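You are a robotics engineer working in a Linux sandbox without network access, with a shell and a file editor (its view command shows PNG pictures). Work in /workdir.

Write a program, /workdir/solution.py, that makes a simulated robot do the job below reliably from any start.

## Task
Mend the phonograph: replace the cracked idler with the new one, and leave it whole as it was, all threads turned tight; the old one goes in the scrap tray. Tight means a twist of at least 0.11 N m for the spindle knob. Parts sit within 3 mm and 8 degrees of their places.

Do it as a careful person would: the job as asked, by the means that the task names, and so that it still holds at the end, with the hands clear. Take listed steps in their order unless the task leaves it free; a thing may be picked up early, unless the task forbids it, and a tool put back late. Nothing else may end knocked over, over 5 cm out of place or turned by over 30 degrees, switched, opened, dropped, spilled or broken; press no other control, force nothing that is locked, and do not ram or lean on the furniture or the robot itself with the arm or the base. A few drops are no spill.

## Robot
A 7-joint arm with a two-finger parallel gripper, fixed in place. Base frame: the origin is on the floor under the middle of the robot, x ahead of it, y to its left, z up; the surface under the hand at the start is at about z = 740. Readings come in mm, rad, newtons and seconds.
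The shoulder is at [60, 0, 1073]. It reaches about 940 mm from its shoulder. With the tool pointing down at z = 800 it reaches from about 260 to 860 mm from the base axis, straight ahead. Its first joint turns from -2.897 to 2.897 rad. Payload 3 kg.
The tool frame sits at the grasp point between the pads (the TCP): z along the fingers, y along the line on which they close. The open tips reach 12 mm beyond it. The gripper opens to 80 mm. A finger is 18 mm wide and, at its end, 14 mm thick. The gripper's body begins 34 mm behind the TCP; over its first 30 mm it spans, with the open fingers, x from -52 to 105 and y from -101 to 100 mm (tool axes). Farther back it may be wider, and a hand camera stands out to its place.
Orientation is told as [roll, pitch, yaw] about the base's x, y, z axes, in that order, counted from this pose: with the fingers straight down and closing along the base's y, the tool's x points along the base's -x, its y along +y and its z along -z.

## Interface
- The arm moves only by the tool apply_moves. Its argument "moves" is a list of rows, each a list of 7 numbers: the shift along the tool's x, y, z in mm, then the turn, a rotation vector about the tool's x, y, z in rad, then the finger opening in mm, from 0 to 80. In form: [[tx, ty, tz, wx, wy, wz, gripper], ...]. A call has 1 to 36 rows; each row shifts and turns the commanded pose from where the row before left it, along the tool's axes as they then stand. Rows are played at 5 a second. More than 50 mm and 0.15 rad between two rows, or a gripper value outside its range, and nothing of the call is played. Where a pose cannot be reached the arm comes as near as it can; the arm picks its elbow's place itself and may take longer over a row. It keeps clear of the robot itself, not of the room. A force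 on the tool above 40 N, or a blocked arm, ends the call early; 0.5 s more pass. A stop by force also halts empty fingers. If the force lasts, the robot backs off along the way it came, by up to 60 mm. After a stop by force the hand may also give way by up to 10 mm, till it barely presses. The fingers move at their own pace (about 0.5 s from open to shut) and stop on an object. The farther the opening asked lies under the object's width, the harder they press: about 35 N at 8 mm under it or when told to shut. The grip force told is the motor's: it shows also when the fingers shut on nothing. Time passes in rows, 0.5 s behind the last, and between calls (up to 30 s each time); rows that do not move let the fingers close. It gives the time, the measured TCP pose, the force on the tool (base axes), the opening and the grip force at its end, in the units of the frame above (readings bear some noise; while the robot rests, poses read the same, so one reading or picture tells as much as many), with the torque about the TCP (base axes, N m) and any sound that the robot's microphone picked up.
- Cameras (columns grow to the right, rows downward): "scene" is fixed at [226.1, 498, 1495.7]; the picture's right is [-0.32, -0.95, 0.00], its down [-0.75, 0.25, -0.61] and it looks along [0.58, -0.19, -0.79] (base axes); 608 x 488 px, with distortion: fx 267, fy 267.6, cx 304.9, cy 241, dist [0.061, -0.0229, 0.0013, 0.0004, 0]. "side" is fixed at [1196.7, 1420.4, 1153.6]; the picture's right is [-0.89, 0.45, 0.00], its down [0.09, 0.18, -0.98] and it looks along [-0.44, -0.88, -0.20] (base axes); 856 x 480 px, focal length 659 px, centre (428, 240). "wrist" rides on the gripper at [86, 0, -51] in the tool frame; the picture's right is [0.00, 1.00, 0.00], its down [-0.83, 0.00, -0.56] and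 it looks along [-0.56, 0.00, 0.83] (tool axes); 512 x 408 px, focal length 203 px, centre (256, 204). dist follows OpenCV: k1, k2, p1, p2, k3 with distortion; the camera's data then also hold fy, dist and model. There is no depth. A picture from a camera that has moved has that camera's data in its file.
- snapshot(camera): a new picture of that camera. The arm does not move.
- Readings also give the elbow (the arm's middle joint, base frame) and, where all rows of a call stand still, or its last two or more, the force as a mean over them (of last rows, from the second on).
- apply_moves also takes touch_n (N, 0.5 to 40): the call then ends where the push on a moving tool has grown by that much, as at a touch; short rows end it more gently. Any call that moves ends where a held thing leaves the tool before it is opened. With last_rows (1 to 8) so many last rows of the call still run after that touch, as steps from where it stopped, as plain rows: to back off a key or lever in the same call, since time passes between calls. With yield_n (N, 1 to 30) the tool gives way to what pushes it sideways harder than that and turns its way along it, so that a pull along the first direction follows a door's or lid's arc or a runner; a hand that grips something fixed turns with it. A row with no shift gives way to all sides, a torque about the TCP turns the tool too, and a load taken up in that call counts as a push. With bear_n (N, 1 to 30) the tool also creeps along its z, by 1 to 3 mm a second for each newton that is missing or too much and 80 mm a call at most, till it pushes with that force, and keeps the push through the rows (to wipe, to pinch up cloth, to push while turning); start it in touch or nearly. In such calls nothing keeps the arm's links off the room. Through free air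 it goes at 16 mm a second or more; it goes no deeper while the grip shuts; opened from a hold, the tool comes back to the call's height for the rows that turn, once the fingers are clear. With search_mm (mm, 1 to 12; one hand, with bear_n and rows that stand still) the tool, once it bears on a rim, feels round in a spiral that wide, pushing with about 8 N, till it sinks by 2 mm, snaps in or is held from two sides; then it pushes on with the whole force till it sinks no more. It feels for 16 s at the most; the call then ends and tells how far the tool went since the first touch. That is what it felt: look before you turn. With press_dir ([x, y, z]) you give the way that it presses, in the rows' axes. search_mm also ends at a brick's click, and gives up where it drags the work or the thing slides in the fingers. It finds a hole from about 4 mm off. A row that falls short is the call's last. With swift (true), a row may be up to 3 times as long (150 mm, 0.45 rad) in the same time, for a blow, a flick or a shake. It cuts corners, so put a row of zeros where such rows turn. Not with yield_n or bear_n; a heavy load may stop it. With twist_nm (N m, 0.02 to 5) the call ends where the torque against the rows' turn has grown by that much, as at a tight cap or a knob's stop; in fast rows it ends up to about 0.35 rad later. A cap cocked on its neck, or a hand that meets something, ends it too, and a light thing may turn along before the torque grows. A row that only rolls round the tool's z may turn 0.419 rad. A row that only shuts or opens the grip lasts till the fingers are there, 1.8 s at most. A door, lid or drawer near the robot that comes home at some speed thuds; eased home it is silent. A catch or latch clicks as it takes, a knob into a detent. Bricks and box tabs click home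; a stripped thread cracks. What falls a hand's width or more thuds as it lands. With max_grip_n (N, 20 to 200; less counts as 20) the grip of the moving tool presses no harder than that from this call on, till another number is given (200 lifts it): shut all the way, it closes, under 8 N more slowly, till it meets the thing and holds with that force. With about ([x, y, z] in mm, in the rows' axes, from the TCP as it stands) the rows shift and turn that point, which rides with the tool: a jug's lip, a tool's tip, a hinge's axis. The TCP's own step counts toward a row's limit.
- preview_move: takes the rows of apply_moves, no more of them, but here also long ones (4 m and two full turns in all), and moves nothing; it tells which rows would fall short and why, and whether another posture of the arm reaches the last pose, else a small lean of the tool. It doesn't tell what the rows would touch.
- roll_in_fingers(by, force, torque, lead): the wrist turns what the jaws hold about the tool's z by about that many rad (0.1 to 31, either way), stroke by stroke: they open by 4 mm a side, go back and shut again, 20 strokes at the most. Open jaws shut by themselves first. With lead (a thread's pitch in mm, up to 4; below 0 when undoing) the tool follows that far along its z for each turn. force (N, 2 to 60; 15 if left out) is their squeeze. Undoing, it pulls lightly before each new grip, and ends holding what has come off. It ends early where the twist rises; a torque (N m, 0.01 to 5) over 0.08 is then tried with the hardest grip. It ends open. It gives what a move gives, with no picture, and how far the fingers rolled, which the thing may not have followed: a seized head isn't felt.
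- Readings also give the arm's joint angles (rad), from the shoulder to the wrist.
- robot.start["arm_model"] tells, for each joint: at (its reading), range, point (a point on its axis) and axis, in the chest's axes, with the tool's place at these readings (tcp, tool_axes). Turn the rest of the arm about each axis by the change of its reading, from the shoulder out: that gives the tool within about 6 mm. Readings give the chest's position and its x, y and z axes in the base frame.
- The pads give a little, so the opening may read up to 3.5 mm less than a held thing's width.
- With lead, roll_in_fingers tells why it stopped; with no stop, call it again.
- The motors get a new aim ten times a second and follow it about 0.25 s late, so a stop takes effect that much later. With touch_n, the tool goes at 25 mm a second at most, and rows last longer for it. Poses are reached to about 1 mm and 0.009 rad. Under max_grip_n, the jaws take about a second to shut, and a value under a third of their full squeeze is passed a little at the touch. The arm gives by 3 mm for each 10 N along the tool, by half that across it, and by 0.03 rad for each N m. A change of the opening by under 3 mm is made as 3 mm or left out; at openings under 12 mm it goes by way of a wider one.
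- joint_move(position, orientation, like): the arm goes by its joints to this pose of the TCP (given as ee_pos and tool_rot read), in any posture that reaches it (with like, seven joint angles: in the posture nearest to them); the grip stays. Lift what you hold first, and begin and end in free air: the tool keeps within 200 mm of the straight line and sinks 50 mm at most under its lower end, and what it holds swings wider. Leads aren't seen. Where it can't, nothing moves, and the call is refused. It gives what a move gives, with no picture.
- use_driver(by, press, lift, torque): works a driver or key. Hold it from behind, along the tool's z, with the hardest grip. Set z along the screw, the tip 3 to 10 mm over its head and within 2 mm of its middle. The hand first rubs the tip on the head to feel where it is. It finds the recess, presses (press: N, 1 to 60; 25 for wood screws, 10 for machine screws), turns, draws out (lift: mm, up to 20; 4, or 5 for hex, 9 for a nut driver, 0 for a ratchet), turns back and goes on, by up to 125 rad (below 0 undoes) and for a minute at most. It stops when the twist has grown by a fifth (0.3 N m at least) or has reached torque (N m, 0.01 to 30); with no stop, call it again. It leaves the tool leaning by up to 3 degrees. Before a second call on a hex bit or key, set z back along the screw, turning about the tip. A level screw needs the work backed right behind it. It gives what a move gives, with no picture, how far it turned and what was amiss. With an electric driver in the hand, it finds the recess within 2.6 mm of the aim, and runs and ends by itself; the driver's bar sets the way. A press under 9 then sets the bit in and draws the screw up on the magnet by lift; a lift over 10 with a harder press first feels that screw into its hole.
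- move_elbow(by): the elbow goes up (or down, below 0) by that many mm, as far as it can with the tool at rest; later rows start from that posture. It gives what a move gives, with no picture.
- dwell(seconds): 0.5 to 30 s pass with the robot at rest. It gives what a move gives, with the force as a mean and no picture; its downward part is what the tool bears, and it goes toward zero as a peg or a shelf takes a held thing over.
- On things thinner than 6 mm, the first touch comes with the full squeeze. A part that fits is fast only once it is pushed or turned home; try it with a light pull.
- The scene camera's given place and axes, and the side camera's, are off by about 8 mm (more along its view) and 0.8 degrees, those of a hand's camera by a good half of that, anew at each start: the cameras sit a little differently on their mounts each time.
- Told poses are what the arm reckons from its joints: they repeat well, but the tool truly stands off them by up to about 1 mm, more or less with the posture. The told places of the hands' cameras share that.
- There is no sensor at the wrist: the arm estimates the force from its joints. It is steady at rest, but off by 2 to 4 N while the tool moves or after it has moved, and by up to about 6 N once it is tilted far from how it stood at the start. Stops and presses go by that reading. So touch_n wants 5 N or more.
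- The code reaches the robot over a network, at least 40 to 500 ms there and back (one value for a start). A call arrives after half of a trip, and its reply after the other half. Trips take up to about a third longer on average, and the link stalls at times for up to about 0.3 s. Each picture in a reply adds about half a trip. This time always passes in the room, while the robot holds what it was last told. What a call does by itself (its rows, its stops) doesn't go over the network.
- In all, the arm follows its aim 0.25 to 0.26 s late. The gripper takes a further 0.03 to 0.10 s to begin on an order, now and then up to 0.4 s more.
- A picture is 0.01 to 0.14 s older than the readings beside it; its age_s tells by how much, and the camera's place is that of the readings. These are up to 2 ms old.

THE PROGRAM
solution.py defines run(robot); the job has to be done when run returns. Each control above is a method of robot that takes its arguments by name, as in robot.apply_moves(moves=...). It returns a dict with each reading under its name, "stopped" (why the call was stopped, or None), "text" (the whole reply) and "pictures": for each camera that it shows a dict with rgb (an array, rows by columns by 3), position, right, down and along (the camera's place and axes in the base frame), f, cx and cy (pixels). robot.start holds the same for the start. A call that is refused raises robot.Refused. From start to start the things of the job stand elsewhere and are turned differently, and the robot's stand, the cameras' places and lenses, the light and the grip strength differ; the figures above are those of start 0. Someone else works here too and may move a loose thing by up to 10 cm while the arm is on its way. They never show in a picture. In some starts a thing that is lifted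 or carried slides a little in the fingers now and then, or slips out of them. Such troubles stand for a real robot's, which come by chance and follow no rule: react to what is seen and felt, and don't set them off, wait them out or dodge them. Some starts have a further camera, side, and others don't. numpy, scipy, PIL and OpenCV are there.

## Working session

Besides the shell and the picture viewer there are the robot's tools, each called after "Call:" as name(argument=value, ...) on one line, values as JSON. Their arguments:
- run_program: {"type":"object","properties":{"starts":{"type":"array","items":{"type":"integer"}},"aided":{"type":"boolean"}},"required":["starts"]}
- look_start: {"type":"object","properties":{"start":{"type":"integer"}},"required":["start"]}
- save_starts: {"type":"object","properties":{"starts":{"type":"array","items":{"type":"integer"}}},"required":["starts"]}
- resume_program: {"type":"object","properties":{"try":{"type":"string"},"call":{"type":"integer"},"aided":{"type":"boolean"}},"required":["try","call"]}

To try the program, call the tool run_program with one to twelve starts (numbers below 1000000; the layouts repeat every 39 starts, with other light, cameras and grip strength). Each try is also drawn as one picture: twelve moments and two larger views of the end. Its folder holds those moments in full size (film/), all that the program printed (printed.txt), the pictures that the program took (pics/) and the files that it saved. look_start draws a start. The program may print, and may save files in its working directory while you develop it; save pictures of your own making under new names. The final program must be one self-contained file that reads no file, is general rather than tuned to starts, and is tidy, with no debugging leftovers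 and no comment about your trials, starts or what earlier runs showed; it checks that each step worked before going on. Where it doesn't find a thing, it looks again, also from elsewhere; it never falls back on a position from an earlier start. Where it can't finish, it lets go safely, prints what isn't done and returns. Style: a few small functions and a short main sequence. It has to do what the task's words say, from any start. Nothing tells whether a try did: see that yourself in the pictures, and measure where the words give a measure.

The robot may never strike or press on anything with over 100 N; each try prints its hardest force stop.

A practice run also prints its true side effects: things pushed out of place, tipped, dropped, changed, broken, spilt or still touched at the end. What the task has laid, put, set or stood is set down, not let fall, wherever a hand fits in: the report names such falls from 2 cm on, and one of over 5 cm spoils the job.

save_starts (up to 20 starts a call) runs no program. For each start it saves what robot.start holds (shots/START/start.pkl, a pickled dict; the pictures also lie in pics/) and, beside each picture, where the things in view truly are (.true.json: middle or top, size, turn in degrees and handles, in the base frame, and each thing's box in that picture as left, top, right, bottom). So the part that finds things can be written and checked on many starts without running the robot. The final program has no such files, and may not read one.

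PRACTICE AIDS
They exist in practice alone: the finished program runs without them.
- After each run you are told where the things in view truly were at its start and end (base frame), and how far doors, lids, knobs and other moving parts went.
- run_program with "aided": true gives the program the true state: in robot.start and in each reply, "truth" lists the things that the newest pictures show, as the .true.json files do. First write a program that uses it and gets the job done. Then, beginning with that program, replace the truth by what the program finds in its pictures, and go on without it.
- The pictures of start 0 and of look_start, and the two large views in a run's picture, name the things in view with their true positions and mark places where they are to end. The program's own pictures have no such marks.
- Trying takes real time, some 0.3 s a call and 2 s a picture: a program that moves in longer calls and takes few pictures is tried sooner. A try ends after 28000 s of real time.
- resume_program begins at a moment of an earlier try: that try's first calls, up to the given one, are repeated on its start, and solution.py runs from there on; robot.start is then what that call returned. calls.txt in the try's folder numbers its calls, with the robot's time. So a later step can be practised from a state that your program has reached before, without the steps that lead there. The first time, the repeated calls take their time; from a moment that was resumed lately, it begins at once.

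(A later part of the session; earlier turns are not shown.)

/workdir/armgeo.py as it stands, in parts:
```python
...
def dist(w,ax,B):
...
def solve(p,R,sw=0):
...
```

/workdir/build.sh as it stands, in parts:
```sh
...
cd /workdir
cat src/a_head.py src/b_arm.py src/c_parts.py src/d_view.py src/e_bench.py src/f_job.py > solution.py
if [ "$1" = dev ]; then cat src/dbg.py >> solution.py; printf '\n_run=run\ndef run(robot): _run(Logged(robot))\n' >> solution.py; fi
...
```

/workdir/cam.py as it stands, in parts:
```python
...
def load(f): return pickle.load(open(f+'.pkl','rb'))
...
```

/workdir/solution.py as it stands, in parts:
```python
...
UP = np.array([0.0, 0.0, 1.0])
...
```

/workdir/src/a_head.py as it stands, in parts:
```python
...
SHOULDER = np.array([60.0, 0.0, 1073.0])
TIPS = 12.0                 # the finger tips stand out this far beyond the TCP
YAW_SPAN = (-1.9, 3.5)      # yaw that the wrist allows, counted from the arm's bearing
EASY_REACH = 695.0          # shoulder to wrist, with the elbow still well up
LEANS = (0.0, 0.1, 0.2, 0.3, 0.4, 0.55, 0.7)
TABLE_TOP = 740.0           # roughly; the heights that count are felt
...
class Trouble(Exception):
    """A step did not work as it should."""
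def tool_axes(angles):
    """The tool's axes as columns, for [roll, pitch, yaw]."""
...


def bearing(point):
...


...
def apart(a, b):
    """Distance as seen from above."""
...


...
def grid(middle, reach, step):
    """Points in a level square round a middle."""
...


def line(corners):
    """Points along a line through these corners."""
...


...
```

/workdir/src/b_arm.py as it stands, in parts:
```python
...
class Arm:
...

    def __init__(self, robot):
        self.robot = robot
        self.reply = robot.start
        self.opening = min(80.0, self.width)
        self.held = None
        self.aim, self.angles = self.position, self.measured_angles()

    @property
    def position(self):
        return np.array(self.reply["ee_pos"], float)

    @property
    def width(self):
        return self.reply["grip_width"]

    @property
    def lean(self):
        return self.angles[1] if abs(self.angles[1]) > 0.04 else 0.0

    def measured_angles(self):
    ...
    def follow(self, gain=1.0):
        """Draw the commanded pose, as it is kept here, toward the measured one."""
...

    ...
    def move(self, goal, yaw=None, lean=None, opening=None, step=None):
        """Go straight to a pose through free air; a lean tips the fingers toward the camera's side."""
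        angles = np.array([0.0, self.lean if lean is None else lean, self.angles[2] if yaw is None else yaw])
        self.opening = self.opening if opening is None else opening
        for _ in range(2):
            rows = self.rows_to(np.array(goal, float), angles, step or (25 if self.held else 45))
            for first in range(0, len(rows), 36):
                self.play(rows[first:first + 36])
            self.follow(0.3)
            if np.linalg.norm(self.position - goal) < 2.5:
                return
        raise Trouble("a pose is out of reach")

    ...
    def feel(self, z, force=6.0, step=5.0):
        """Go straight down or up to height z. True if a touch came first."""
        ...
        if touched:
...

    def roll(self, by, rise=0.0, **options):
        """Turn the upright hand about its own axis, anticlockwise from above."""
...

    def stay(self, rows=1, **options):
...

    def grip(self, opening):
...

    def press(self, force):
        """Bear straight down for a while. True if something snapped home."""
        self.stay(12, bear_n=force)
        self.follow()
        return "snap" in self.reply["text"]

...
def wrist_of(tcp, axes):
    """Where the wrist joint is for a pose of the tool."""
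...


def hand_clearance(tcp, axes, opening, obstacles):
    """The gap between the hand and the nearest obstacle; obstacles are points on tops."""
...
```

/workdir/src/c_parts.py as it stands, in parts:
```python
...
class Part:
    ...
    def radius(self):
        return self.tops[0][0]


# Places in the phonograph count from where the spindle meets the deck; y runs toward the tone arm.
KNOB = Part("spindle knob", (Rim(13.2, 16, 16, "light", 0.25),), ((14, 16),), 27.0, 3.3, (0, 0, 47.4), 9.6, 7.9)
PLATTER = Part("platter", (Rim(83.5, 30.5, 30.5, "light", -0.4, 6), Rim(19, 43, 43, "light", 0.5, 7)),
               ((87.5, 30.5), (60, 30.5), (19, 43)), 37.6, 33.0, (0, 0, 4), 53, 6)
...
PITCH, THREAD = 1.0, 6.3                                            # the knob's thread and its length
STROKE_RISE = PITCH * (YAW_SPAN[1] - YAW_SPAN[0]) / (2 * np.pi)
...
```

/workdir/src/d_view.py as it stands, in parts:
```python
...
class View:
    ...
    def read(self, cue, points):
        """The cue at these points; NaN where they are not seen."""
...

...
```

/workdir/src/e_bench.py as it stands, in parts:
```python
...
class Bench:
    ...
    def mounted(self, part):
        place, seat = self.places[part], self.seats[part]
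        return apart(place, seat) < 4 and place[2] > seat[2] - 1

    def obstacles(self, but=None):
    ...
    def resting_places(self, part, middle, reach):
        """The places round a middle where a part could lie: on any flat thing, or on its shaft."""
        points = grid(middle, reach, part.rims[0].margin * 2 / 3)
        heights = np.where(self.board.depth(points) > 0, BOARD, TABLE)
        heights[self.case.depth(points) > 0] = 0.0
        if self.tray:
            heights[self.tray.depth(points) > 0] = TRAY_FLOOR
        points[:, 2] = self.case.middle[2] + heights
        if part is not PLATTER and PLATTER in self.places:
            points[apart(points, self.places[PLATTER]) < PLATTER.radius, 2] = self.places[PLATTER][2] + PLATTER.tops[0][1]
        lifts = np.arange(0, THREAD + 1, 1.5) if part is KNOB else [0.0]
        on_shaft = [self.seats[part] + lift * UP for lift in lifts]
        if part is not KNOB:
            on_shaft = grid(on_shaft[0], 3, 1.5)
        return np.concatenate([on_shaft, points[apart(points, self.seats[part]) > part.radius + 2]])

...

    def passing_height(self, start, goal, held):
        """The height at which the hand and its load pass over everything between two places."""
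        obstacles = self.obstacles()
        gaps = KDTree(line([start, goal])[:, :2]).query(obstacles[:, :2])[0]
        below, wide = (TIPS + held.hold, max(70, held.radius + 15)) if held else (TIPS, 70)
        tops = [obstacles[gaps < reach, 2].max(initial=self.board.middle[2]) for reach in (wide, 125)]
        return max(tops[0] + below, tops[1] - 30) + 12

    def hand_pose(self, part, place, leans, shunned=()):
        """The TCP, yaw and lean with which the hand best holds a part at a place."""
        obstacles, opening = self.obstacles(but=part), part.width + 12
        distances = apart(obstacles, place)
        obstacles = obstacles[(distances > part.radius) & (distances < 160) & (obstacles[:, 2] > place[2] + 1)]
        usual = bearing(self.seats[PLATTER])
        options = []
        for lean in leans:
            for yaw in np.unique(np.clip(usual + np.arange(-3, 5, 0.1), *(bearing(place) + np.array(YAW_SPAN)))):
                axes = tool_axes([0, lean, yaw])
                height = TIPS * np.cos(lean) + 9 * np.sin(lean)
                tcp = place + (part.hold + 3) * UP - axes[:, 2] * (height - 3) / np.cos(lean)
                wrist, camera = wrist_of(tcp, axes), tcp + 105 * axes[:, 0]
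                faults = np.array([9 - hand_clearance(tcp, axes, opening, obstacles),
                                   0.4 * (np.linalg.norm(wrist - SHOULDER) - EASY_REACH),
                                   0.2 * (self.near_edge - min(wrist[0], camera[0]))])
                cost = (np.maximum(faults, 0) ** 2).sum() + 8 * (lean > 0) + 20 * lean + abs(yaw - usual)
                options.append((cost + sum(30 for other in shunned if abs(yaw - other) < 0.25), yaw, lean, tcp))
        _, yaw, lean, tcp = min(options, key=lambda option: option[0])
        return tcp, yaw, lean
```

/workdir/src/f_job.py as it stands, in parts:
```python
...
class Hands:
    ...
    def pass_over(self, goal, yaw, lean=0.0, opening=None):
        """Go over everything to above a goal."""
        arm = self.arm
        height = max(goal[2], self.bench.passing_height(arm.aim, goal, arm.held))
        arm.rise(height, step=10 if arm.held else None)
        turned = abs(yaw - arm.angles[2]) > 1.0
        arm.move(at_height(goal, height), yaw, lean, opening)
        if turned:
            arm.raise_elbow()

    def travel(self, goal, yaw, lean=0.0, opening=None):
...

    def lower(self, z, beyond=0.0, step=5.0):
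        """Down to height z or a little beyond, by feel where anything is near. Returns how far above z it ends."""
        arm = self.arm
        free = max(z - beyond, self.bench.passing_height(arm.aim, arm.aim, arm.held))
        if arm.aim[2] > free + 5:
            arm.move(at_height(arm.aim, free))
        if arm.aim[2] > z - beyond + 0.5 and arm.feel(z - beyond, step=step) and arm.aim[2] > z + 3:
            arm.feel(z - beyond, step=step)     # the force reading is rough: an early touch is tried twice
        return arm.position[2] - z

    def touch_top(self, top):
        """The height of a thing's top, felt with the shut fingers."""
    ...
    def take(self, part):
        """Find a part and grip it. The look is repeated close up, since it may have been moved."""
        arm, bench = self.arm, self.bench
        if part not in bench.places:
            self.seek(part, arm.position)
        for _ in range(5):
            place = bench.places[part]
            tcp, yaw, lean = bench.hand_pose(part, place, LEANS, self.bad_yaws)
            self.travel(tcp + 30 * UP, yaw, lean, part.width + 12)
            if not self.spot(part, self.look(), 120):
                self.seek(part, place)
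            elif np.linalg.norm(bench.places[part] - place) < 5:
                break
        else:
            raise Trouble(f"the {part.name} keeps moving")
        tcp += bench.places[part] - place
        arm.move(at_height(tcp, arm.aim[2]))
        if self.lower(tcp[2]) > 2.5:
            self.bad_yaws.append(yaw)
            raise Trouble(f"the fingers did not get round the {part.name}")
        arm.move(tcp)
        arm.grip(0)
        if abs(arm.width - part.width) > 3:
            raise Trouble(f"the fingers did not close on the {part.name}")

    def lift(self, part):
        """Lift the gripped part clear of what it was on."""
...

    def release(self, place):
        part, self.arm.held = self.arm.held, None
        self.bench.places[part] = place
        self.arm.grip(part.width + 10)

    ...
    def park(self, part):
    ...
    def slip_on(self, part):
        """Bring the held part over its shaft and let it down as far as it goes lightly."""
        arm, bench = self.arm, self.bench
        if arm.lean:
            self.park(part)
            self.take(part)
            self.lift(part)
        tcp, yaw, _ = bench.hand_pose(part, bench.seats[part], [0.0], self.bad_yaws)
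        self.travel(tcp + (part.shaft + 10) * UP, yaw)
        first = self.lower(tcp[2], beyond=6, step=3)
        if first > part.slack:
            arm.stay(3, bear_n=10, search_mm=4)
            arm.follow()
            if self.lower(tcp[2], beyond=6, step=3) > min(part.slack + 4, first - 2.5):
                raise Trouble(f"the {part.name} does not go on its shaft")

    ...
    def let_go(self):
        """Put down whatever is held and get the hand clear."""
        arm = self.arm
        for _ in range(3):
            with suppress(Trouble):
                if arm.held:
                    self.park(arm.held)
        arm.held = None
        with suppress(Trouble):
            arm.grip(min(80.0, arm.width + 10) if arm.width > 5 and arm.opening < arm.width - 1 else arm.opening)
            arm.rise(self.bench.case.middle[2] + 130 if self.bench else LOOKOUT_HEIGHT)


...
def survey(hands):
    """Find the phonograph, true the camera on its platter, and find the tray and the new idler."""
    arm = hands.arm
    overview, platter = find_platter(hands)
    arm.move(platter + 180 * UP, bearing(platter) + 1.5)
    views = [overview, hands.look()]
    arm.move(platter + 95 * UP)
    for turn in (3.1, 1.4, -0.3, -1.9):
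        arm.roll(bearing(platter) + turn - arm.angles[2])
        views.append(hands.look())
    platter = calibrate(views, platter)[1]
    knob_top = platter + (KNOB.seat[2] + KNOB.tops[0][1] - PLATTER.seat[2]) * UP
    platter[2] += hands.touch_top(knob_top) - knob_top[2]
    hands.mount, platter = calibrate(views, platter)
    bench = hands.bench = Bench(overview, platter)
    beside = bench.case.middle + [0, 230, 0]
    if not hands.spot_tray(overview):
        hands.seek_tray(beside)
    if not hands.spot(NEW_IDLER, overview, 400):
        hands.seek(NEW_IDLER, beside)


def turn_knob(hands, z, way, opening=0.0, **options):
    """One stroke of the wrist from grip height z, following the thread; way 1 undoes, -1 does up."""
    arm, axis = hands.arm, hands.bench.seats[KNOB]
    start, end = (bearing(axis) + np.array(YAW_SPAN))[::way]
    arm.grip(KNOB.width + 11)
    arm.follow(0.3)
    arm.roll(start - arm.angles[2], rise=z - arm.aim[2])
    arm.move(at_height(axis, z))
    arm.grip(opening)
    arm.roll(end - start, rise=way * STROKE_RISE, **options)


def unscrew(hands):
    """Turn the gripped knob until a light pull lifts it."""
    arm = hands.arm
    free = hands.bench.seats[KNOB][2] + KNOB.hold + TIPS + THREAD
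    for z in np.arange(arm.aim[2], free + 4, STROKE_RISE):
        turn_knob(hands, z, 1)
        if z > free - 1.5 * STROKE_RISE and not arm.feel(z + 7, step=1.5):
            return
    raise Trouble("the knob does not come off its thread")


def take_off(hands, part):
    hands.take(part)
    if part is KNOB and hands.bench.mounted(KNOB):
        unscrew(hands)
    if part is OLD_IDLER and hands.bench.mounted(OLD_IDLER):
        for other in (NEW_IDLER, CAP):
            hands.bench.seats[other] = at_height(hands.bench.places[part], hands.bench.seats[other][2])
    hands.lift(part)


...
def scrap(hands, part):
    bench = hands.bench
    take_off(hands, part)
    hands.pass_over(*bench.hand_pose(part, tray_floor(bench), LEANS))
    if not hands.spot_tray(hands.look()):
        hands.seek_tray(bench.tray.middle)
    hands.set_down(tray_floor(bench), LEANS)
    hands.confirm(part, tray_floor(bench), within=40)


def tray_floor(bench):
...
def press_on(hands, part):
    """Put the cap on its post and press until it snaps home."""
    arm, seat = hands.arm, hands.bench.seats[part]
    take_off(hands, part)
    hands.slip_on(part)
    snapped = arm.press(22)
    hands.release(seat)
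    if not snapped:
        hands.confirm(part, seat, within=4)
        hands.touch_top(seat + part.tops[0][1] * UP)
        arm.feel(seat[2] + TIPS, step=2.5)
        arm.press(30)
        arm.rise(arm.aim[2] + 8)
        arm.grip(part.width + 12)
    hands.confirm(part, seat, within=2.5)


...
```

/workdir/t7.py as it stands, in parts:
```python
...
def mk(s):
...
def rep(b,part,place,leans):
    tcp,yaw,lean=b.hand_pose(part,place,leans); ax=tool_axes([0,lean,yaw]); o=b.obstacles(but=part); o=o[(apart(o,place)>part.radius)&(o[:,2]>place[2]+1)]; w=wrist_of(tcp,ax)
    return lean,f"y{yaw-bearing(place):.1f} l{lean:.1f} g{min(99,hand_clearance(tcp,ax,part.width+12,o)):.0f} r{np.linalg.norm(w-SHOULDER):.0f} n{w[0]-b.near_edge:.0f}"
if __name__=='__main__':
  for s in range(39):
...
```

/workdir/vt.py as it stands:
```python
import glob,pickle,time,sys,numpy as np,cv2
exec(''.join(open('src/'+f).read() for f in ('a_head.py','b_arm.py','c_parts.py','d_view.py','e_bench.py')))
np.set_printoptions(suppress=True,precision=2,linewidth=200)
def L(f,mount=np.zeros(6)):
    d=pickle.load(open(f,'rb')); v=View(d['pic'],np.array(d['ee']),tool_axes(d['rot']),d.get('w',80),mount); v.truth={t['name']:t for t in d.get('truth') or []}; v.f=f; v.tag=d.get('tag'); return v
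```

```bash
cd /workdir; python - <<'E'
import pickle
st=pickle.load(open('shots/3/start.pkl','rb'))
for j in st['arm_model']['joints'] if isinstance(st['arm_model'],dict) and 'joints' in st['arm_model'] else [st['arm_model']]: print(j)
E
cat > t8.py <<'E'
exec(open('t7.py').read().split("if __name__")[0])
import armgeo
for span in ((-1.9,3.5),(-2.0,3.7)):
  YAW_SPAN=span
  for s in (0,3,10,13,16,17,20,21,22,27):
    b=mk(s); o=[]
    del b.places[PLATTER],b.places[KNOB]
    for part,pl in ((NEW_IDLER,b.places[NEW_IDLER]),(OLD_IDLER,b.tray.middle-20*UP),(OLD_IDLER,b.seats[OLD_IDLER])):
        tcp,yaw,lean=b.hand_pose(part,pl,LEANS); ax=tool_axes([0,lean,yaw])
        r=[]
        for sw in (0,.3):
            w,a,el,d=armgeo.solve(tcp,ax,sw); r.append((round(el[2]),armgeo.dist(w,a,b.board.middle)[0]))
        o.append(rep(b,part,pl,LEANS)[1]+f" {r}")
    print(s,' | '.join(o))
E
python t8.py; python armgeo.py | head -5
```

```text
{'at': [-0.47874, -0.61104, -0.01379, 2.62306, -0.0089, 1.12958, -0.48695], 'range': [[-2.86234, 2.86234], [-1.72788, 1.72788], [-2.86234, 2.86234], [0.10472, 3.03687], [-2.86234, 2.86234], [-0.57596, 3.12414], [-3.64774, 2.07694]], 'point': [[60.0, 0.0, 0.0], [60.0, 0.0, 0.0], [-100.9, 83.5, 258.8], [-41.5, 51.4, 306.1], [296.3, -128.0, 216.8], [296.3, -128.0, 216.8], [374.1, -169.1, 109.8]], 'axis': [[0.0, 0.0, 1.0], [0.4607, 0.8875, 0.0], [-0.5093, 0.2644, 0.819], [0.4707, 0.8823, 0.0079], [0.7994, -0.4227, -0.4269], [0.4673, 0.8841, -0.0001], [0.0001, -0.0002, -1.0]], 'slides': [False, False, False, False, False, False, False], 'tcp': [374.1, -169.2, 9.8], 'tool_axes': [[-1.0, -0.0007, -0.0001], [-0.0007, 1.0, -0.0002], [0.0001, -0.0002, -1.0]]}
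0 y-1.9 l0.0 g8 r697 n118 [(1115, 156), (1109, 134)] | y2.9 l0.2 g5 r691 n26 [(1117, 109), (1111, 85)] | y-0.1 l0.0 g9 r587 n107 [(1253, 220), (1242, 199)]
3 y3.4 l0.1 g6 r706 n94 [(1091, 110), (1086, 96)] | y3.0 l0.2 g5 r694 n14 [(1112, 83), (1106, 65)] | y-0.0 l0.0 g10 r647 n103 [(1203, 184), (1194, 171)]
10 y-1.9 l0.2 g4 r713 n113 [(1070, 104), (1066, 92)] | y3.1 l0.2 g5 r694 n14 [(1112, 83), (1106, 65)] | y-0.0 l0.0 g9 r630 n82 [(1219, 179), (1209, 166)]
13 y-1.7 l0.0 g9 r702 n107 [(1104, 125), (1099, 111)] | y0.0 l0.0 g7 r702 n45 [(1106, 101), (1101, 86)] | y-0.0 l0.0 g10 r643 n109 [(1207, 189), (1198, 178)]
16 y1.9 l0.4 g8 r705 n59 [(1087, 95), (1085, 80)] | y3.0 l0.2 g5 r693 n13 [(1113, 83), (1107, 65)] | y-0.0 l0.0 g10 r653 n109 [(1196, 184), (1188, 172)]
17 y-1.9 l0.0 g8 r708 n114 [(1090, 128), (1086, 112)] | y2.9 l0.2 g5 r689 n20 [(1120, 98), (1114, 76)] | y-0.0 l0.0 g10 r644 n132 [(1206, 208), (1197, 192)]
20 y2.1 l0.4 g9 r696 n50 [(1104, 91), (1100, 76)] | y3.2 l0.1 g6 r697 n23 [(1112, 84), (1106, 72)] | y3.0 l0.1 g8 r690 n114 [(1142, 150), (1136, 143)]
21 y-1.9 l0.1 g7 r701 n117 [(1104, 137), (1098, 120)] | y2.9 l0.2 g5 r689 n20 [(1120, 98), (1114, 76)] | y-0.0 l0.0 g10 r627 n117 [(1221, 207), (1211, 190)]
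22 y2.0 l0.3 g1 r701 n66 [(1098, 104), (1094, 88)] | y3.1 l0.2 g5 r694 n14 [(1112, 83), (1106, 65)] | y-0.0 l0.0 g10 r631 n85 [(1217, 180), (1208, 167)]
27 y1.9 l0.4 g7 r705 n59 [(1088, 96), (1086, 80)] | y3.0 l0.2 g5 r694 n14 [(1112, 83), (1106, 65)] | y-0.0 l0.0 g10 r650 n109 [(1199, 185), (1190, 173)]
0 y-2.0 l0.0 g12 r697 n118 [(1115, 156), (1109, 134)] | y2.9 l0.2 g5 r691 n26 [(1117, 109), (1111, 85)] | y-0.1 l0.0 g9 r587 n107 [(1253, 220), (1242, 199)]
3 y-2.0 l0.3 g7 r703 n108 [(1094, 117), (1088, 103)] | y3.0 l0.2 g5 r694 n14 [(1112, 83), (1106, 65)] | y-0.0 l0.0 g10 r647 n103 [(1203, 184), (1194, 171)]
10 y3.7 l0.1 g6 r708 n98 [(1086, 109), (1081, 95)] | y3.1 l0.2 g5 r694 n14 [(1112, 83), (1106, 65)] | y-0.0 l0.0 g9 r630 n82 [(1219, 179), (1209, 166)]
13 y-1.7 l0.0 g9 r702 n107 [(1104, 125), (1099, 111)] | y0.0 l0.0 g7 r702 n45 [(1106, 101), (1101, 86)] | y-0.0 l0.0 g10 r643 n109 [(1207, 189), (1198, 178)]
16 y1.9 l0.4 g8 r705 n59 [(1087, 95), (1085, 80)] | y3.0 l0.2 g5 r693 n13 [(1113, 83), (1107, 65)] | y-0.0 l0.0 g10 r653 n109 [(1196, 184), (1188, 172)]
17 y-2.0 l0.1 g11 r700 n115 [(1107, 139), (1102, 121)] | y2.9 l0.2 g5 r689 n20 [(1120, 98), (1114, 76)] | y-0.0 l0.0 g10 r644 n132 [(1206, 208), (1197, 192)]
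20 y2.1 l0.4 g9 r696 n50 [(1104, 91), (1100, 76)] | y3.2 l0.1 g6 r697 n23 [(1112, 84), (1106, 72)] | y3.0 l0.1 g8 r690 n114 [(1142, 150), (1136, 143)]
21 y-2.0 l0.2 g9 r692 n116 [(1119, 145), (1112, 126)] | y2.9 l0.2 g5 r689 n20 [(1120, 98), (1114, 76)] | y-0.0 l0.0 g10 r627 n117 [(1221, 207), (1211, 190)]
22 y-2.0 l0.3 g6 r703 n108 [(1094, 117), (1088, 103)] | y3.1 l0.2 g5 r694 n14 [(1112, 83), (1106, 65)] | y-0.0 l0.0 g10 r631 n85 [(1217, 180), (1208, 167)]
27 y1.9 l0.4 g7 r705 n59 [(1088, 96), (1086, 80)] | y3.0 l0.2 g5 r694 n14 [(1112, 83), (1106, 65)] | y-0.0 l0.0 g10 r650 n109 [(1199, 185), (1190, 173)]
contact 009 [423. 199. 965.] 399 (66, 92)
tray ok [513. 498. 948.] 393 (125, 212)
idler ok [606. 422. 969.] 393 (169, 302)
far idler ok [580. 438. 925.] 392 (143, 295)
009 before [423. 197. 981.] 400 (74, 79)
```

```bash
cd /workdir; python - <<'E'
def sub(f,pairs):
    s=open(f).read()
    for a,b in pairs:
        assert a in s,(f,a); s=s.replace(a,b)
    open(f,'w').write(s)
sub('src/a_head.py',[("YAW_SPAN = (-1.9, 3.5) ","YAW_SPAN = (-2.0, 3.6) "),("(0.0, 0.1, 0.2, 0.3, 0.4, 0.55, 0.7)","(0.0, 0.05, 0.1, 0.15, 0.2, 0.3, 0.4, 0.55, 0.7)")])
sub('src/b_arm.py',[('''    @property
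    def lean(self):
        return self.angles[1] if abs(self.angles[1]) > 0.04 else 0.0

''',''),
("        self.held = None\n        self.aim,","        self.held, self.lean = None, 0.0\n        self.aim,"),
("        angles = np.array([0.0, self.lean if lean is None else lean, self.angles[2] if yaw is None else yaw])\n        self.opening = self.opening if opening is None else opening\n",
 "        self.lean = self.lean if lean is None else lean\n        self.opening = self.opening if opening is None else opening\n        angles = np.array([0.0, self.lean, self.angles[2] if yaw is None else yaw])\n"),
('''    def press(self, force):
        """Bear straight down for a while. True if something snapped home."""
        self.stay(12, bear_n=force)
''','''    def press(self, force, rows=12, **options):
        """Bear straight down for a while. True if something snapped home."""
        self.stay(rows, bear_n=force, press_dir=(-tool_axes(self.angles)[2]).tolist(), **options)
'''),
])
s=open('src/e_bench.py').read()
a=s.index("    def passing_height")
s=s[:a]+'''    def passing_height(self, start, goal, held, lean):
        """The height at which the hand and its load pass over everything between two places."""
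        obstacles = self.obstacles()
        gaps = KDTree(line([start, goal])[:, :2]).query(obstacles[:, :2])[0]
        below, wide = (TIPS + held.hold, max(70, held.radius + 15)) if held else (TIPS, 70)
        under_fingers, under_body = (obstacles[gaps < reach, 2].max(initial=self.board.middle[2]) for reach in (wide, 125))
        return max(under_fingers + below + 10 * lean, under_body - 32 + 35 * lean) + 12

    def best_yaw(self, part, place, lean, shunned=()):
        """The cost, TCP and yaw of the best way to hold a part at a place with this lean."""
        obstacles = self.obstacles(but=part)
        distances = apart(obstacles, place)
        obstacles = obstacles[(distances > part.radius) & (distances < 160) & (obstacles[:, 2] > place[2] + 1)]
        usual = bearing(self.seats[PLATTER])
        options = []
        for yaw in np.unique(np.clip(usual + np.arange(-3, 5, 0.1), *(bearing(place) + np.array(YAW_SPAN)))):
            axes = tool_axes([0, lean, yaw])
            tcp = place + (part.hold + 3) * UP - axes[:, 2] * (TIPS + (9 * np.sin(lean) - 3) / np.cos(lean))
            wrist, camera = wrist_of(tcp, axes), tcp + 105 * axes[:, 0]
            faults = [9 - hand_clearance(tcp, axes, part.width + SPARE, obstacles),
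                      0.4 * (np.linalg.norm(wrist - SHOULDER) - EASY_REACH),
                      0.2 * (self.near_edge - min(wrist[0], camera[0]))]
            cost = (np.maximum(faults, 0) ** 2).sum() + 4 * (lean > 0) + 10 * lean + abs(yaw - usual)
            options.append((cost + sum(30 for other in shunned if abs(yaw - other) < 0.25), tcp, yaw))
        return min(options, key=lambda option: option[0])

    def hand_pose(self, part, place, leans, shunned, for_seat=False):
        """The best TCP, yaw and lean for a part at a place; for_seat wants a lean that also suits its seat."""
        options = []
        for lean in leans:
            cost, tcp, yaw = self.best_yaw(part, place, lean, shunned)
            options.append((cost + (self.best_yaw(part, self.seats[part], lean)[0] if for_seat else 0), tcp, yaw, lean))
        return min(options, key=lambda option: option[0])[1:]


'''
s=s.replace('''        lifts = np.arange(0, THREAD + 1, 1.5) if part is KNOB else [0.0]
        on_shaft = [self.seats[part] + lift * UP for lift in lifts]
        if part is not KNOB:
            on_shaft = grid(on_shaft[0], 3, 1.5)
''','''        on_shaft = np.linspace(0, THREAD * UP, 4) + self.seats[part] if part is KNOB else grid(self.seats[part], 3, 1.5)
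''')
open('src/e_bench.py','w').write(s)
sub('src/a_head.py',[("YAW_SPAN =","SPARE = 10.0                # the fingers open this much wider than a part\nYAW_SPAN =")])
sub('src/f_job.py',[
("self.bench.passing_height(arm.aim, goal, arm.held))","self.bench.passing_height(arm.aim, goal, arm.held, max(lean, arm.lean)))"),
("passing_height(arm.aim, arm.aim, arm.held))","passing_height(arm.aim, arm.aim, arm.held, arm.lean))"),
("bench.hand_pose(part, place, LEANS, self.bad_yaws)","bench.hand_pose(part, place, LEANS, self.bad_yaws, for_seat=True)"),
("part.width + 12","part.width + SPARE"),("part.width + 10","part.width + SPARE"),("width + 11","width + SPARE"),
("        arm.move(tcp)\n",""),
('''        if arm.lean:
            self.park(part)
            self.take(part)
            self.lift(part)
        tcp, yaw, _ = bench.hand_pose(part, bench.seats[part], [0.0], self.bad_yaws)
        self.travel(tcp + (part.shaft + 10) * UP, yaw)
''','''        tcp, yaw, lean = bench.hand_pose(part, bench.seats[part], [arm.lean], self.bad_yaws)
        self.travel(tcp + (part.shaft + 10) * UP, yaw, lean)
'''),
('''            arm.stay(3, bear_n=10, search_mm=4)
            arm.follow()
''','''            arm.press(10, rows=3, search_mm=4)
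'''),
("            arm.grip(min(80.0, arm.width + 10) if arm.width > 5 and arm.opening < arm.width - 1 else arm.opening)\n","            if arm.opening < arm.width - 1:\n                arm.grip(min(80.0, arm.width + SPARE))\n"),
('''    """Turn the gripped knob until a light pull lifts it."""
    arm = hands.arm
    free = hands.bench.seats[KNOB][2] + KNOB.hold + TIPS + THREAD
    for z in np.arange(arm.aim[2], free + 4, STROKE_RISE):
        turn_knob(hands, z, 1)
        if z > free - 1.5 * STROKE_RISE and not arm.feel(z + 7, step=1.5):
''','''    """Turn the knob until a light pull lifts it."""
    arm, seat = hands.arm, hands.bench.seats[KNOB]
    low, top = seat[2] + KNOB.hold + TIPS, seat + KNOB.height * UP
    hands.pass_over(top + (TIPS + 20) * UP, bearing(seat) + YAW_SPAN[0])
    undone = max(0.0, hands.touch_top(top + THREAD * UP) - top[2])
    for z in low + np.arange(undone, THREAD + 4, STROKE_RISE):
        turn_knob(hands, z, 1)
        if z > low + THREAD - 1.5 * STROKE_RISE and not arm.feel(z + 7, step=1.5):
'''),
('''    hands.take(part)
    if part is KNOB and hands.bench.mounted(KNOB):
        unscrew(hands)
''','''    if part is KNOB and hands.bench.mounted(KNOB):
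        unscrew(hands)
    else:
        hands.take(part)
'''),
("bench.hand_pose(part, tray_floor(bench), LEANS))","bench.hand_pose(part, tray_floor(bench), LEANS, hands.bad_yaws))"),
("KNOB.tops[0][1]","KNOB.height"),("part.tops[0][1]","part.height"),
('''    take_off(hands, part)
    hands.slip_on(part)
    arm.roll(''','''    take_off(hands, part)
    if arm.lean:
        raise Trouble("the knob has to be taken with the hand upright")
    hands.slip_on(part)
    arm.roll('''),
])
sub('src/e_bench.py',[('''        place, seat = self.places[part], self.seats[part]
        return apart(place, seat) < 4 and place[2] > seat[2] - 1
''','''        place, seat = self.places.get(part), self.seats[part]
        return place is not None and apart(place, seat) < 4 and place[2] > seat[2] - 1
''')])
sub('src/c_parts.py',[('''        return self.tops[0][0]
''','''        return self.tops[0][0]

    @property
    def height(self):
        return self.tops[-1][1]
''')])
E
sed -i 's/b.hand_pose(part,place,leans)/b.hand_pose(part,place,leans,(),part is NEW_IDLER)/; s/part.width+12/part.width+SPARE/' t7.py; python t7.py | sed 's/ l0.0//g; s/  */ /g' | awk -F'|' '{print substr($1,1,14),$5,$6,$7}' | awk 'NR==1||NR==4||NR==11||NR==14||NR==17||NR==18||NR==21||NR==23'; ./build.sh dev; python -m pyflakes solution.py
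```

```text
0 [637 275] kn old y-0.1 g9 r587 n107 tray y2.9 l0.2 g5 r691 n26 new y-2.0 g12 r697 n118
3 [737 175] kn old y-0.0 g10 r647 n103 tray y3.0 l0.2 g5 r694 n14 new y-2.0 l0.3 g7 r703 n108
10 [737 175] k old y-0.0 g9 r630 n82 tray y3.1 l0.2 g6 r694 n14 new y3.6 l0.1 g2 r699 n90
13 [737 125] k old y-0.0 g10 r643 n109 tray y0.0 g8 r702 n45 new y-1.7 g9 r702 n107
16 [740 170] k old y-0.0 g10 r653 n109 tray y3.0 l0.2 g5 r693 n13 new y3.3 l0.1 g5 r696 n84
17 [687 225] k old y-0.0 g10 r644 n132 tray y2.9 l0.1 g6 r698 n28 new y-2.0 l0.1 g11 r700 n115
20 [787 75] kn old y-0.1 g10 r711 n135 tray y3.2 l0.1 g7 r697 n23 new y2.1 l0.3 g9 r703 n63
22 [737 175] k old y-0.0 g10 r631 n85 tray y3.1 l0.2 g5 r694 n14 new y-2.0 l0.3 g6 r703 n108
884 solution.py
python3.13: No module named pyflakes
```

Call:
run_program(starts=[0,10,20,22], aided=true)

```text
start 0: the program ran to its end; ended at 425 s after 244 calls; force stops 0; side effects: none; picture: runs/018_start0/film.png
truly, at the start (base frame, mm): phonograph case middle [630.0, 284.0, 797.0], turned 94.0 degrees; new idler middle [667.0, 485.0, 753.0], turned 90.0 degrees; phonograph platter middle [628.0, 243.0, 814.0], turned 94.0 degrees; spindle knob middle [628.0, 243.0, 844.0], turned 94.0 degrees; scrap tray top [597.0, 605.0, 753.0], turned 90.0 degrees; phonograph leaflet middle [372.0, 275.0, 873.0], turned 90.0 degrees; project board middle [637.0, 275.0, 744.0], turned 90.0 degrees
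truly, at the end (base frame, mm): phonograph case middle [630.0, 283.0, 797.0], turned 94.0 degrees; new idler middle [667.0, 288.0, 797.0], turned -179.0 degrees; phonograph platter middle [628.0, 243.0, 814.0], turned 95.0 degrees; spindle knob middle [628.0, 243.0, 844.0], turned -20.0 degrees; cracked idler middle [599.0, 606.0, 757.0], turned -71.0 degrees; scrap tray top [597.0, 605.0, 753.0], turned 90.0 degrees; project board middle [637.0, 275.0, 744.0], turned 90.0 degrees; phonograph leaflet middle [373.0, 275.0, 873.0], turned 90.0 degrees; scrap tray middle [597.0, 605.0, 761.0], turned 90.0 degrees
 1']
232 persist/screw_on/turn_knob/roll  t 397.0 p [627.5, 244.5, 851.3] r [0.002, 0.002, -2.264] F [-1.7, 0.5, -1.3] Mz 0.03 w 37.2 0.1 q [0.78, -3.19] el 1277 ['stops so far: 1']
233 persist/screw_on/turn_knob/move  t 397.9 p [627.3, 244.5, 851.0] r [0.002, 0.0, -2.274] F [-2.3, -0.5, -1.8] Mz -0.09 w 37.2 0.1 q [0.78, -3.18] el 1278 ['stops so far: 1']
234 persist/screw_on/turn_knob/grip/stay  t 399.3 p [627.2, 244.6, 851.0] r [0.002, 0.0, -2.274] F [-2.59, -0.25, -1.61] Mz -0.09 w 27.3 17.4 q [0.78, -3.18] el 1278 ['stops so far: 1']
235 persist/screw_on/turn_knob/roll  t 402.8 p [626.8, 243.4, 849.7] r [-0.002, 0.002, -1.588] F [-3.7, -2.1, 0.0] Mz 0.12 w 27.0 17.6 q [-0.23, 1.87] el 1306 ['stops so far: 1']
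236 persist/screw_on/grip/stay  t 403.7 p [627.2, 244.3, 849.5] r [-0.002, 0.0, -1.59] F [-1.16, 0.35, -1.58] Mz 0.0 w 37.1 0.0 q [-0.23, 1.87] el 1305 ['stops so far: 1']
237 persist/screw_on/roll  t 405.9 p [627.3, 244.0, 849.3] r [0.0, -0.004, 1.115] F [-0.1, -0.5, -1.1] Mz -0.05 w 37.1 0.1 q [0.27, -0.57] el 1305 ['stops so far: 1']
238 persist/screw_on/move  t 406.8 p [627.3, 244.2, 850.6] r [0.0, -0.003, 1.11] F [-0.4, 0.0, -1.3] Mz 0.11 w 37.1 0.1 q [0.27, -0.56] el 1305 ['stops so far: 1']
239 persist/screw_on/<genexpr>/tighten {'by': 6.0, 'torque': 0.2, 'lead': 1.0, 'force': 30} t 418.7 p [626.9, 244.3, 850.4] r [0.0, -0.004, 0.967] F [-0.79, 1.58, -0.39] Mz -0.01 w 42.6 0.1 q [0.24, -0.44] el 1306 ['stops so far: 1', 'fingers rolled: 0.0', 'strokes: 2', 'stopped: the twist at the wrist rose to the torque asked for']
240 persist/screw_on/rise/move  t 419.6 p [626.7, 244.6, 876.4] r [0.002, -0.004, 0.967] F [0.0, 0.1, -0.5] Mz 0.08 w 42.6 0.1 q [0.26, -0.45] el 1317 ['stops so far: 1']
241 persist/screw_on/touch_top/move  t 421.0 p [626.9, 244.6, 874.6] r [-0.002, 0.005, 0.967] F [-1.0, -0.5, -0.8] Mz -0.03 w 0.0 26.7 q [0.25, -0.44] el 1315 ['stops so far: 1']
242 persist/screw_on/touch_top/feel {'touch_n': 6.0} t 422.9 p [626.7, 244.6, 864.6] r [-0.002, 0.005, 0.967] F [-1.4, 1.1, -0.6] Mz 0.13 w 0.0 25.9 q [0.25, -0.44] el 1311 ['stops so far: 1', 'stopped in row 6: TOUCH']
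243 persist/screw_on/touch_top/rise/move  t 423.9 p [626.9, 244.6, 874.7] r [-0.002, 0.004, 0.967] F [-1.8, 0.5, -2.1] Mz -0.1 w 0.0 26.5 q [0.25, -0.44] el 1316 ['stops so far: 1']
244 let_go/rise/move  t 424.8 p [627.0, 244.0, 918.4] r [0.0, -0.004, 0.967] F [-0.9, 1.9, -2.0] Mz -0.1 w 0.0 26.5 q [0.27, -0.47] el 1333 ['stops so far: 1']
The phonograph is mended.

start 10: the program ran to its end; ended at 217 s after 140 calls; force stops 0; side effects: none; picture: runs/018_start10/film.png
truly, at the start (base frame, mm): phonograph case middle [709.0, 198.0, 797.0], turned 89.0 degrees; new idler middle [767.0, 385.0, 753.0], turned 90.0 degrees; phonograph platter middle [704.0, 158.0, 814.0], turned 89.0 degrees; spindle knob middle [704.0, 158.0, 844.0], turned 89.0 degrees; scrap tray top [697.0, 505.0, 753.0], turned 90.0 degrees; phonograph leaflet middle [472.0, 175.0, 873.0], turned 90.0 degrees; scrap tray middle [697.0, 505.0, 761.0], turned 90.0 degrees
truly, at the end (base frame, mm): phonograph case middle [709.0, 198.0, 797.0], turned 89.0 degrees; new idler middle [767.0, 385.0, 753.0], turned 90.0 degrees; phonograph platter middle [792.0, -96.0, 770.0], turned 86.0 degrees; idler cap middle [756.0, 113.0, 794.0], turned 88.0 degrees; spindle knob middle [702.0, -11.0, 757.0], turned 0.0 degrees; cracked idler middle [698.0, 506.0, 757.0], turned -70.0 degrees; scrap tray top [697.0, 505.0, 753.0], turned 90.0 degrees; scrap tray middle [697.0, 505.0, 761.0], turned 90.0 degrees; project board middle [737.0, 175.0, 744.0], turned 90.0 degrees; phonograph leaflet middle [472.0, 175.0, 873.0], turned 90.0 degrees
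se/move  t 207.7 p [709.5, 454.4, 919.6] r [-0.011, 0.148, 1.749] F [-0.7, 0.4, -0.3] Mz 0.25 w 52.1 0.0 q [-0.15, -1.12] el 1118 
132 put_on/take_off/take/travel/pass_over/move  t 208.7 p [710.0, 453.0, 917.8] r [-0.005, 0.142, 1.707] F [0.3, 0.3, 1.2] Mz 0.26 w 52.1 0.1 q [-0.16, -1.08] el 1098 ['out of reach, approached as far as the arm can: row 1 (row 1: the arm is stretched; short by 5.0 mm and 0.087 rad)']
133 put_on/take_off/take/travel/pass_over/move  t 209.6 p [709.5, 450.2, 915.6] r [-0.005, 0.143, 1.633] F [1.0, 0.6, 0.8] Mz 0.09 w 52.1 0.1 q [-0.17, -1.01] el 1091 ['out of reach, approached as far as the arm can: row 1 (row 1: the arm is stretched; short by 4.0 mm and 0.07 rad)']
a pose is out of reach; trying again
134 persist/let_go/rise/move  t 210.6 p [708.7, 449.9, 919.5] r [-0.005, 0.143, 1.633] F [0.6, -0.9, 1.2] Mz 0.15 w 52.1 0.0 q [-0.18, -1.02] el 1111 
135 put_on/take_off/take/travel/pass_over/move  t 211.8 p [708.5, 448.0, 918.4] r [-0.003, 0.145, 1.587] F [-0.2, -0.5, 1.2] Mz 0.15 w 52.1 0.0 q [-0.18, -0.97] el 1094 ['out of reach, approached as far as the arm can: row 1 (row 1: the arm is stretched; short by 5.0 mm and 0.087 rad)']
136 put_on/take_off/take/travel/pass_over/move  t 212.7 p [708.1, 444.7, 914.4] r [0.0, 0.145, 1.499] F [0.8, 1.4, 2.8] Mz 0.18 w 52.1 0.1 q [-0.17, -0.89] el 1102 ['out of reach, approached as far as the arm can: row 1 (row 1: the arm is stretched; short by 3.0 mm and 0.052 rad)']
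a pose is out of reach; trying again
137 persist/let_go/rise/move  t 213.6 p [708.1, 444.3, 920.2] r [-0.004, 0.143, 1.491] F [0.6, 1.3, 0.4] Mz 0.04 w 52.1 0.0 q [-0.17, -0.88] el 1104 
138 put_on/take_off/take/travel/pass_over/move  t 214.6 p [707.8, 442.8, 918.4] r [-0.004, 0.143, 1.447] F [-0.6, 1.8, 1.3] Mz 0.12 w 52.1 0.0 q [-0.17, -0.84] el 1091 ['out of reach, approached as far as the arm can: row 1 (row 1: the arm is stretched; short by 5.0 mm and 0.087 rad)']
139 put_on/take_off/take/travel/pass_over/move  t 215.8 p [707.7, 439.3, 914.4] r [0.0, 0.147, 1.356] F [1.5, 0.0, 1.5] Mz 0.09 w 52.1 0.1 q [-0.17, -0.76] el 1093 ['out of reach, approached as far as the arm can: row 1 (row 1: the arm is stretched; short by 3.0 mm and 0.052 rad)']
a pose is out of reach; giving up
140 persist/let_go/rise/move  t 216.7 p [707.4, 439.2, 919.6] r [-0.002, 0.145, 1.356] F [1.1, -0.7, -0.2] Mz 0.05 w 52.1 0.1 q [-0.17, -0.76] el 1099 
Not done: fit the new idler; press the cap home; put the platter back; screw the knob on tight.

start 20: the program ran to its end; ended at 436 s after 245 calls; force stops 0; side effects: none; picture: runs/018_start20/film.png
truly, at the start (base frame, mm): phonograph case middle [816.0, 68.0, 797.0], turned 90.0 degrees; new idler middle [817.0, 285.0, 753.0], turned 90.0 degrees; phonograph platter middle [811.0, 28.0, 814.0], turned 90.0 degrees; spindle knob middle [811.0, 28.0, 844.0], turned 90.0 degrees; scrap tray top [747.0, 405.0, 753.0], turned 90.0 degrees; phonograph leaflet middle [522.0, 75.0, 873.0], turned 90.0 degrees
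truly, at the end (base frame, mm): phonograph case middle [816.0, 68.0, 797.0], turned 90.0 degrees; new idler middle [853.0, 70.0, 797.0], turned 61.0 degrees; phonograph platter middle [811.0, 28.0, 814.0], turned 90.0 degrees; spindle knob middle [811.0, 28.0, 844.0], turned -33.0 degrees; cracked idler middle [746.0, 407.0, 757.0], turned 133.0 degrees; scrap tray top [747.0, 405.0, 753.0], turned 90.0 degrees; project board middle [787.0, 75.0, 744.0], turned 90.0 degrees; phonograph leaflet middle [522.0, 75.0, 873.0], turned 90.0 degrees; scrap tray middle [747.0, 405.0, 761.0], turned 90.0 degrees
02.8 p [810.9, 28.3, 852.2] r [-0.002, -0.002, -1.965] F [-1.1, -0.2, 0.7] Mz 0.14 w 27.4 20.2 q [-0.38, 1.83] el 1196 
232 persist/screw_on/turn_knob/grip/stay  t 404.0 p [810.9, 28.1, 850.8] r [-0.002, -0.004, -1.965] F [-0.54, 0.02, -0.84] Mz 0.17 w 37.3 0.2 q [-0.38, 1.83] el 1196 
233 persist/screw_on/turn_knob/roll  t 407.5 p [810.8, 28.9, 853.0] r [0.003, -0.004, -2.635] F [0.8, 1.7, -2.9] Mz -0.05 w 37.3 0.1 q [0.56, -3.36] el 1187 
234 persist/screw_on/turn_knob/move  t 408.4 p [810.9, 28.7, 853.1] r [0.004, -0.004, -2.644] F [0.9, 1.1, -2.4] Mz -0.04 w 37.3 0.0 q [0.56, -3.35] el 1187 
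235 persist/screw_on/turn_knob/grip/stay  t 410.1 p [810.8, 28.7, 853.1] r [0.004, -0.004, -2.644] F [0.92, 1.11, -2.31] Mz -0.04 w 27.6 17.5 q [0.56, -3.35] el 1187 
236 persist/screw_on/turn_knob/roll  t 413.6 p [810.5, 28.4, 851.8] r [0.0, 0.002, -1.955] F [1.1, 0.7, 0.3] Mz 0.48 w 27.1 18.1 q [-0.37, 1.83] el 1196 
237 persist/screw_on/grip/stay  t 414.8 p [810.5, 28.3, 851.6] r [0.0, 0.002, -1.965] F [1.24, 1.6, -1.77] Mz 0.16 w 36.8 0.1 q [-0.37, 1.84] el 1196 
238 persist/screw_on/roll  t 417.1 p [810.9, 28.4, 851.4] r [0.003, 0.003, 0.74] F [-0.5, 1.1, -2.8] Mz 0.06 w 36.8 0.0 q [0.07, -0.67] el 1203 
239 persist/screw_on/move  t 418.1 p [811.0, 28.5, 851.8] r [0.003, 0.004, 0.739] F [-0.2, 1.0, -3.1] Mz 0.05 w 36.8 0.1 q [0.07, -0.67] el 1203 
240 persist/screw_on/<genexpr>/tighten {'by': 6.0, 'torque': 0.2, 'lead': 1.0, 'force': 30} t 429.8 p [811.4, 28.9, 852.5] r [0.0, 0.003, 0.674] F [2.47, 1.63, -2.71] Mz 0.03 w 41.4 0.0 q [0.06, -0.6] el 1203 ['fingers rolled: 0.017', 'strokes: 2', 'stopped: the twist at the wrist rose to the torque asked for']
241 persist/screw_on/rise/move  t 430.8 p [811.3, 29.0, 875.9] r [0.0, 0.003, 0.672] F [1.1, 1.4, -1.8] Mz 0.02 w 41.4 0.0 q [0.06, -0.61] el 1214 
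242 persist/screw_on/touch_top/move  t 431.7 p [810.6, 28.5, 874.3] r [0.0, 0.003, 0.672] F [1.6, 1.8, -1.9] Mz 0.05 w 0.0 21.5 q [0.06, -0.61] el 1215 
243 persist/screw_on/touch_top/feel {'touch_n': 6.0} t 433.8 p [810.8, 28.5, 864.1] r [0.0, 0.004, 0.674] F [1.9, 0.2, 0.2] Mz 0.12 w 0.0 22.1 q [0.06, -0.61] el 1209 ['stopped in row 7: TOUCH']
244 persist/screw_on/touch_top/rise/move  t 434.7 p [810.5, 28.4, 873.8] r [0.0, 0.004, 0.672] F [1.8, -1.0, -2.5] Mz 0.04 w 0.0 21.2 q [0.07, -0.61] el 1215 
245 let_go/rise/move  t 435.8 p [810.5, 27.9, 920.1] r [0.0, -0.004, 0.672] F [0.9, 0.5, -1.1] Mz -0.08 w 0.0 21.8 q [0.07, -0.61] el 1233 
The phonograph is mended.

start 22: the program ran to its end; ended at 241 s after 139 calls; force stops 0; side effects: none; picture: runs/018_start22/film.png
truly, at the start (base frame, mm): phonograph case middle [713.0, 192.0, 797.0], turned 92.0 degrees; new idler middle [767.0, 385.0, 753.0], turned 90.0 degrees; phonograph platter middle [709.0, 152.0, 814.0], turned 92.0 degrees; spindle knob middle [709.0, 152.0, 844.0], turned 92.0 degrees; scrap tray top [697.0, 505.0, 753.0], turned 90.0 degrees; phonograph leaflet middle [472.0, 175.0, 873.0], turned 90.0 degrees
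truly, at the end (base frame, mm): phonograph case middle [713.0, 192.0, 797.0], turned 92.0 degrees; new idler middle [767.0, 385.0, 753.0], turned 90.0 degrees; phonograph platter middle [793.0, -107.0, 770.0], turned 92.0 degrees; idler cap middle [763.0, 112.0, 794.0], turned 89.0 degrees; spindle knob middle [708.0, -18.0, 757.0], turned 7.0 degrees; cracked idler middle [696.0, 506.0, 757.0], turned -69.0 degrees; scrap tray top [697.0, 505.0, 753.0], turned 90.0 degrees; scrap tray middle [697.0, 505.0, 761.0], turned 90.0 degrees; project board middle [737.0, 175.0, 744.0], turned 90.0 degrees; phonograph leaflet middle [472.0, 175.0, 873.0], turned 90.0 degrees
ached as far as the arm can: row 1 (row 1: the arm is stretched; short by 5.0 mm and 0.122 rad)']
a pose is out of reach; trying again
131 persist/let_go/rise/move  t 231.8 p [709.6, 463.2, 920.2] r [-0.005, 0.305, 2.087] F [0.4, 1.3, -0.2] Mz 0.04 w 52.1 0.1 q [-0.2, -1.39] el 1101 
132 put_on/take_off/take/travel/pass_over/move  t 233.2 p [709.3, 461.8, 919.8] r [-0.005, 0.306, 2.072] F [0.1, 0.4, -0.2] Mz 0.02 w 52.1 0.0 q [-0.2, -1.38] el 1104 ['out of reach, approached as far as the arm can: row 1 (row 1: the arm is stretched; short by 5.0 mm and 0.14 rad)']
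133 put_on/take_off/take/travel/pass_over/move  t 234.2 p [708.5, 460.2, 918.0] r [-0.01, 0.3, 2.023] F [1.3, 0.4, 0.8] Mz 0.06 w 52.1 0.0 q [-0.21, -1.34] el 1085 ['out of reach, approached as far as the arm can: row 1 (row 1: the arm is stretched; short by 4.0 mm and 0.105 rad)']
a pose is out of reach; trying again
134 persist/let_go/rise/move  t 235.4 p [707.9, 459.2, 919.7] r [-0.007, 0.3, 2.023] F [1.4, 0.7, 0.8] Mz -0.04 w 52.1 0.1 q [-0.22, -1.34] el 1104 
135 put_on/take_off/take/travel/pass_over/move  t 236.5 p [707.9, 458.7, 919.7] r [-0.007, 0.3, 2.014] F [1.6, 1.2, 0.4] Mz -0.01 w 52.1 0.0 q [-0.23, -1.33] el 1098 ['out of reach, approached as far as the arm can: row 1 (row 1: the arm is stretched; short by 5.0 mm and 0.122 rad)']
136 put_on/take_off/take/travel/pass_over/move  t 237.6 p [707.0, 455.9, 918.9] r [-0.01, 0.298, 1.963] F [1.4, 1.5, -0.4] Mz 0.03 w 52.1 0.0 q [-0.24, -1.29] el 1082 ['out of reach, approached as far as the arm can: row 1 (row 1: the arm is stretched; short by 4.0 mm and 0.087 rad)']
a pose is out of reach; trying again
137 put_on/take_off/take/travel/pass_over/move  t 238.8 p [706.7, 455.0, 917.5] r [-0.012, 0.298, 1.939] F [1.1, 0.5, 0.2] Mz 0.06 w 52.1 0.1 q [-0.24, -1.27] el 1090 ['out of reach, approached as far as the arm can: row 1 (row 1: the arm is stretched; short by 5.0 mm and 0.122 rad)']
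138 put_on/take_off/take/travel/pass_over/move  t 239.8 p [705.9, 454.7, 916.3] r [-0.012, 0.299, 1.92] F [1.7, 0.3, 0.9] Mz 0.0 w 52.1 0.0 q [-0.24, -1.25] el 1090 ['out of reach, approached as far as the arm can: row 1 (row 1: the arm is stretched; short by 5.0 mm and 0.122 rad)']
a pose is out of reach; giving up
139 persist/let_go/rise/move  t 241.0 p [705.0, 453.5, 919.8] r [-0.011, 0.299, 1.922] F [2.3, -0.5, -0.3] Mz -0.11 w 52.1 0.0 q [-0.28, -1.26] el 1110 
Not done: fit the new idler; press the cap home; put the platter back; screw the knob on tight.
```

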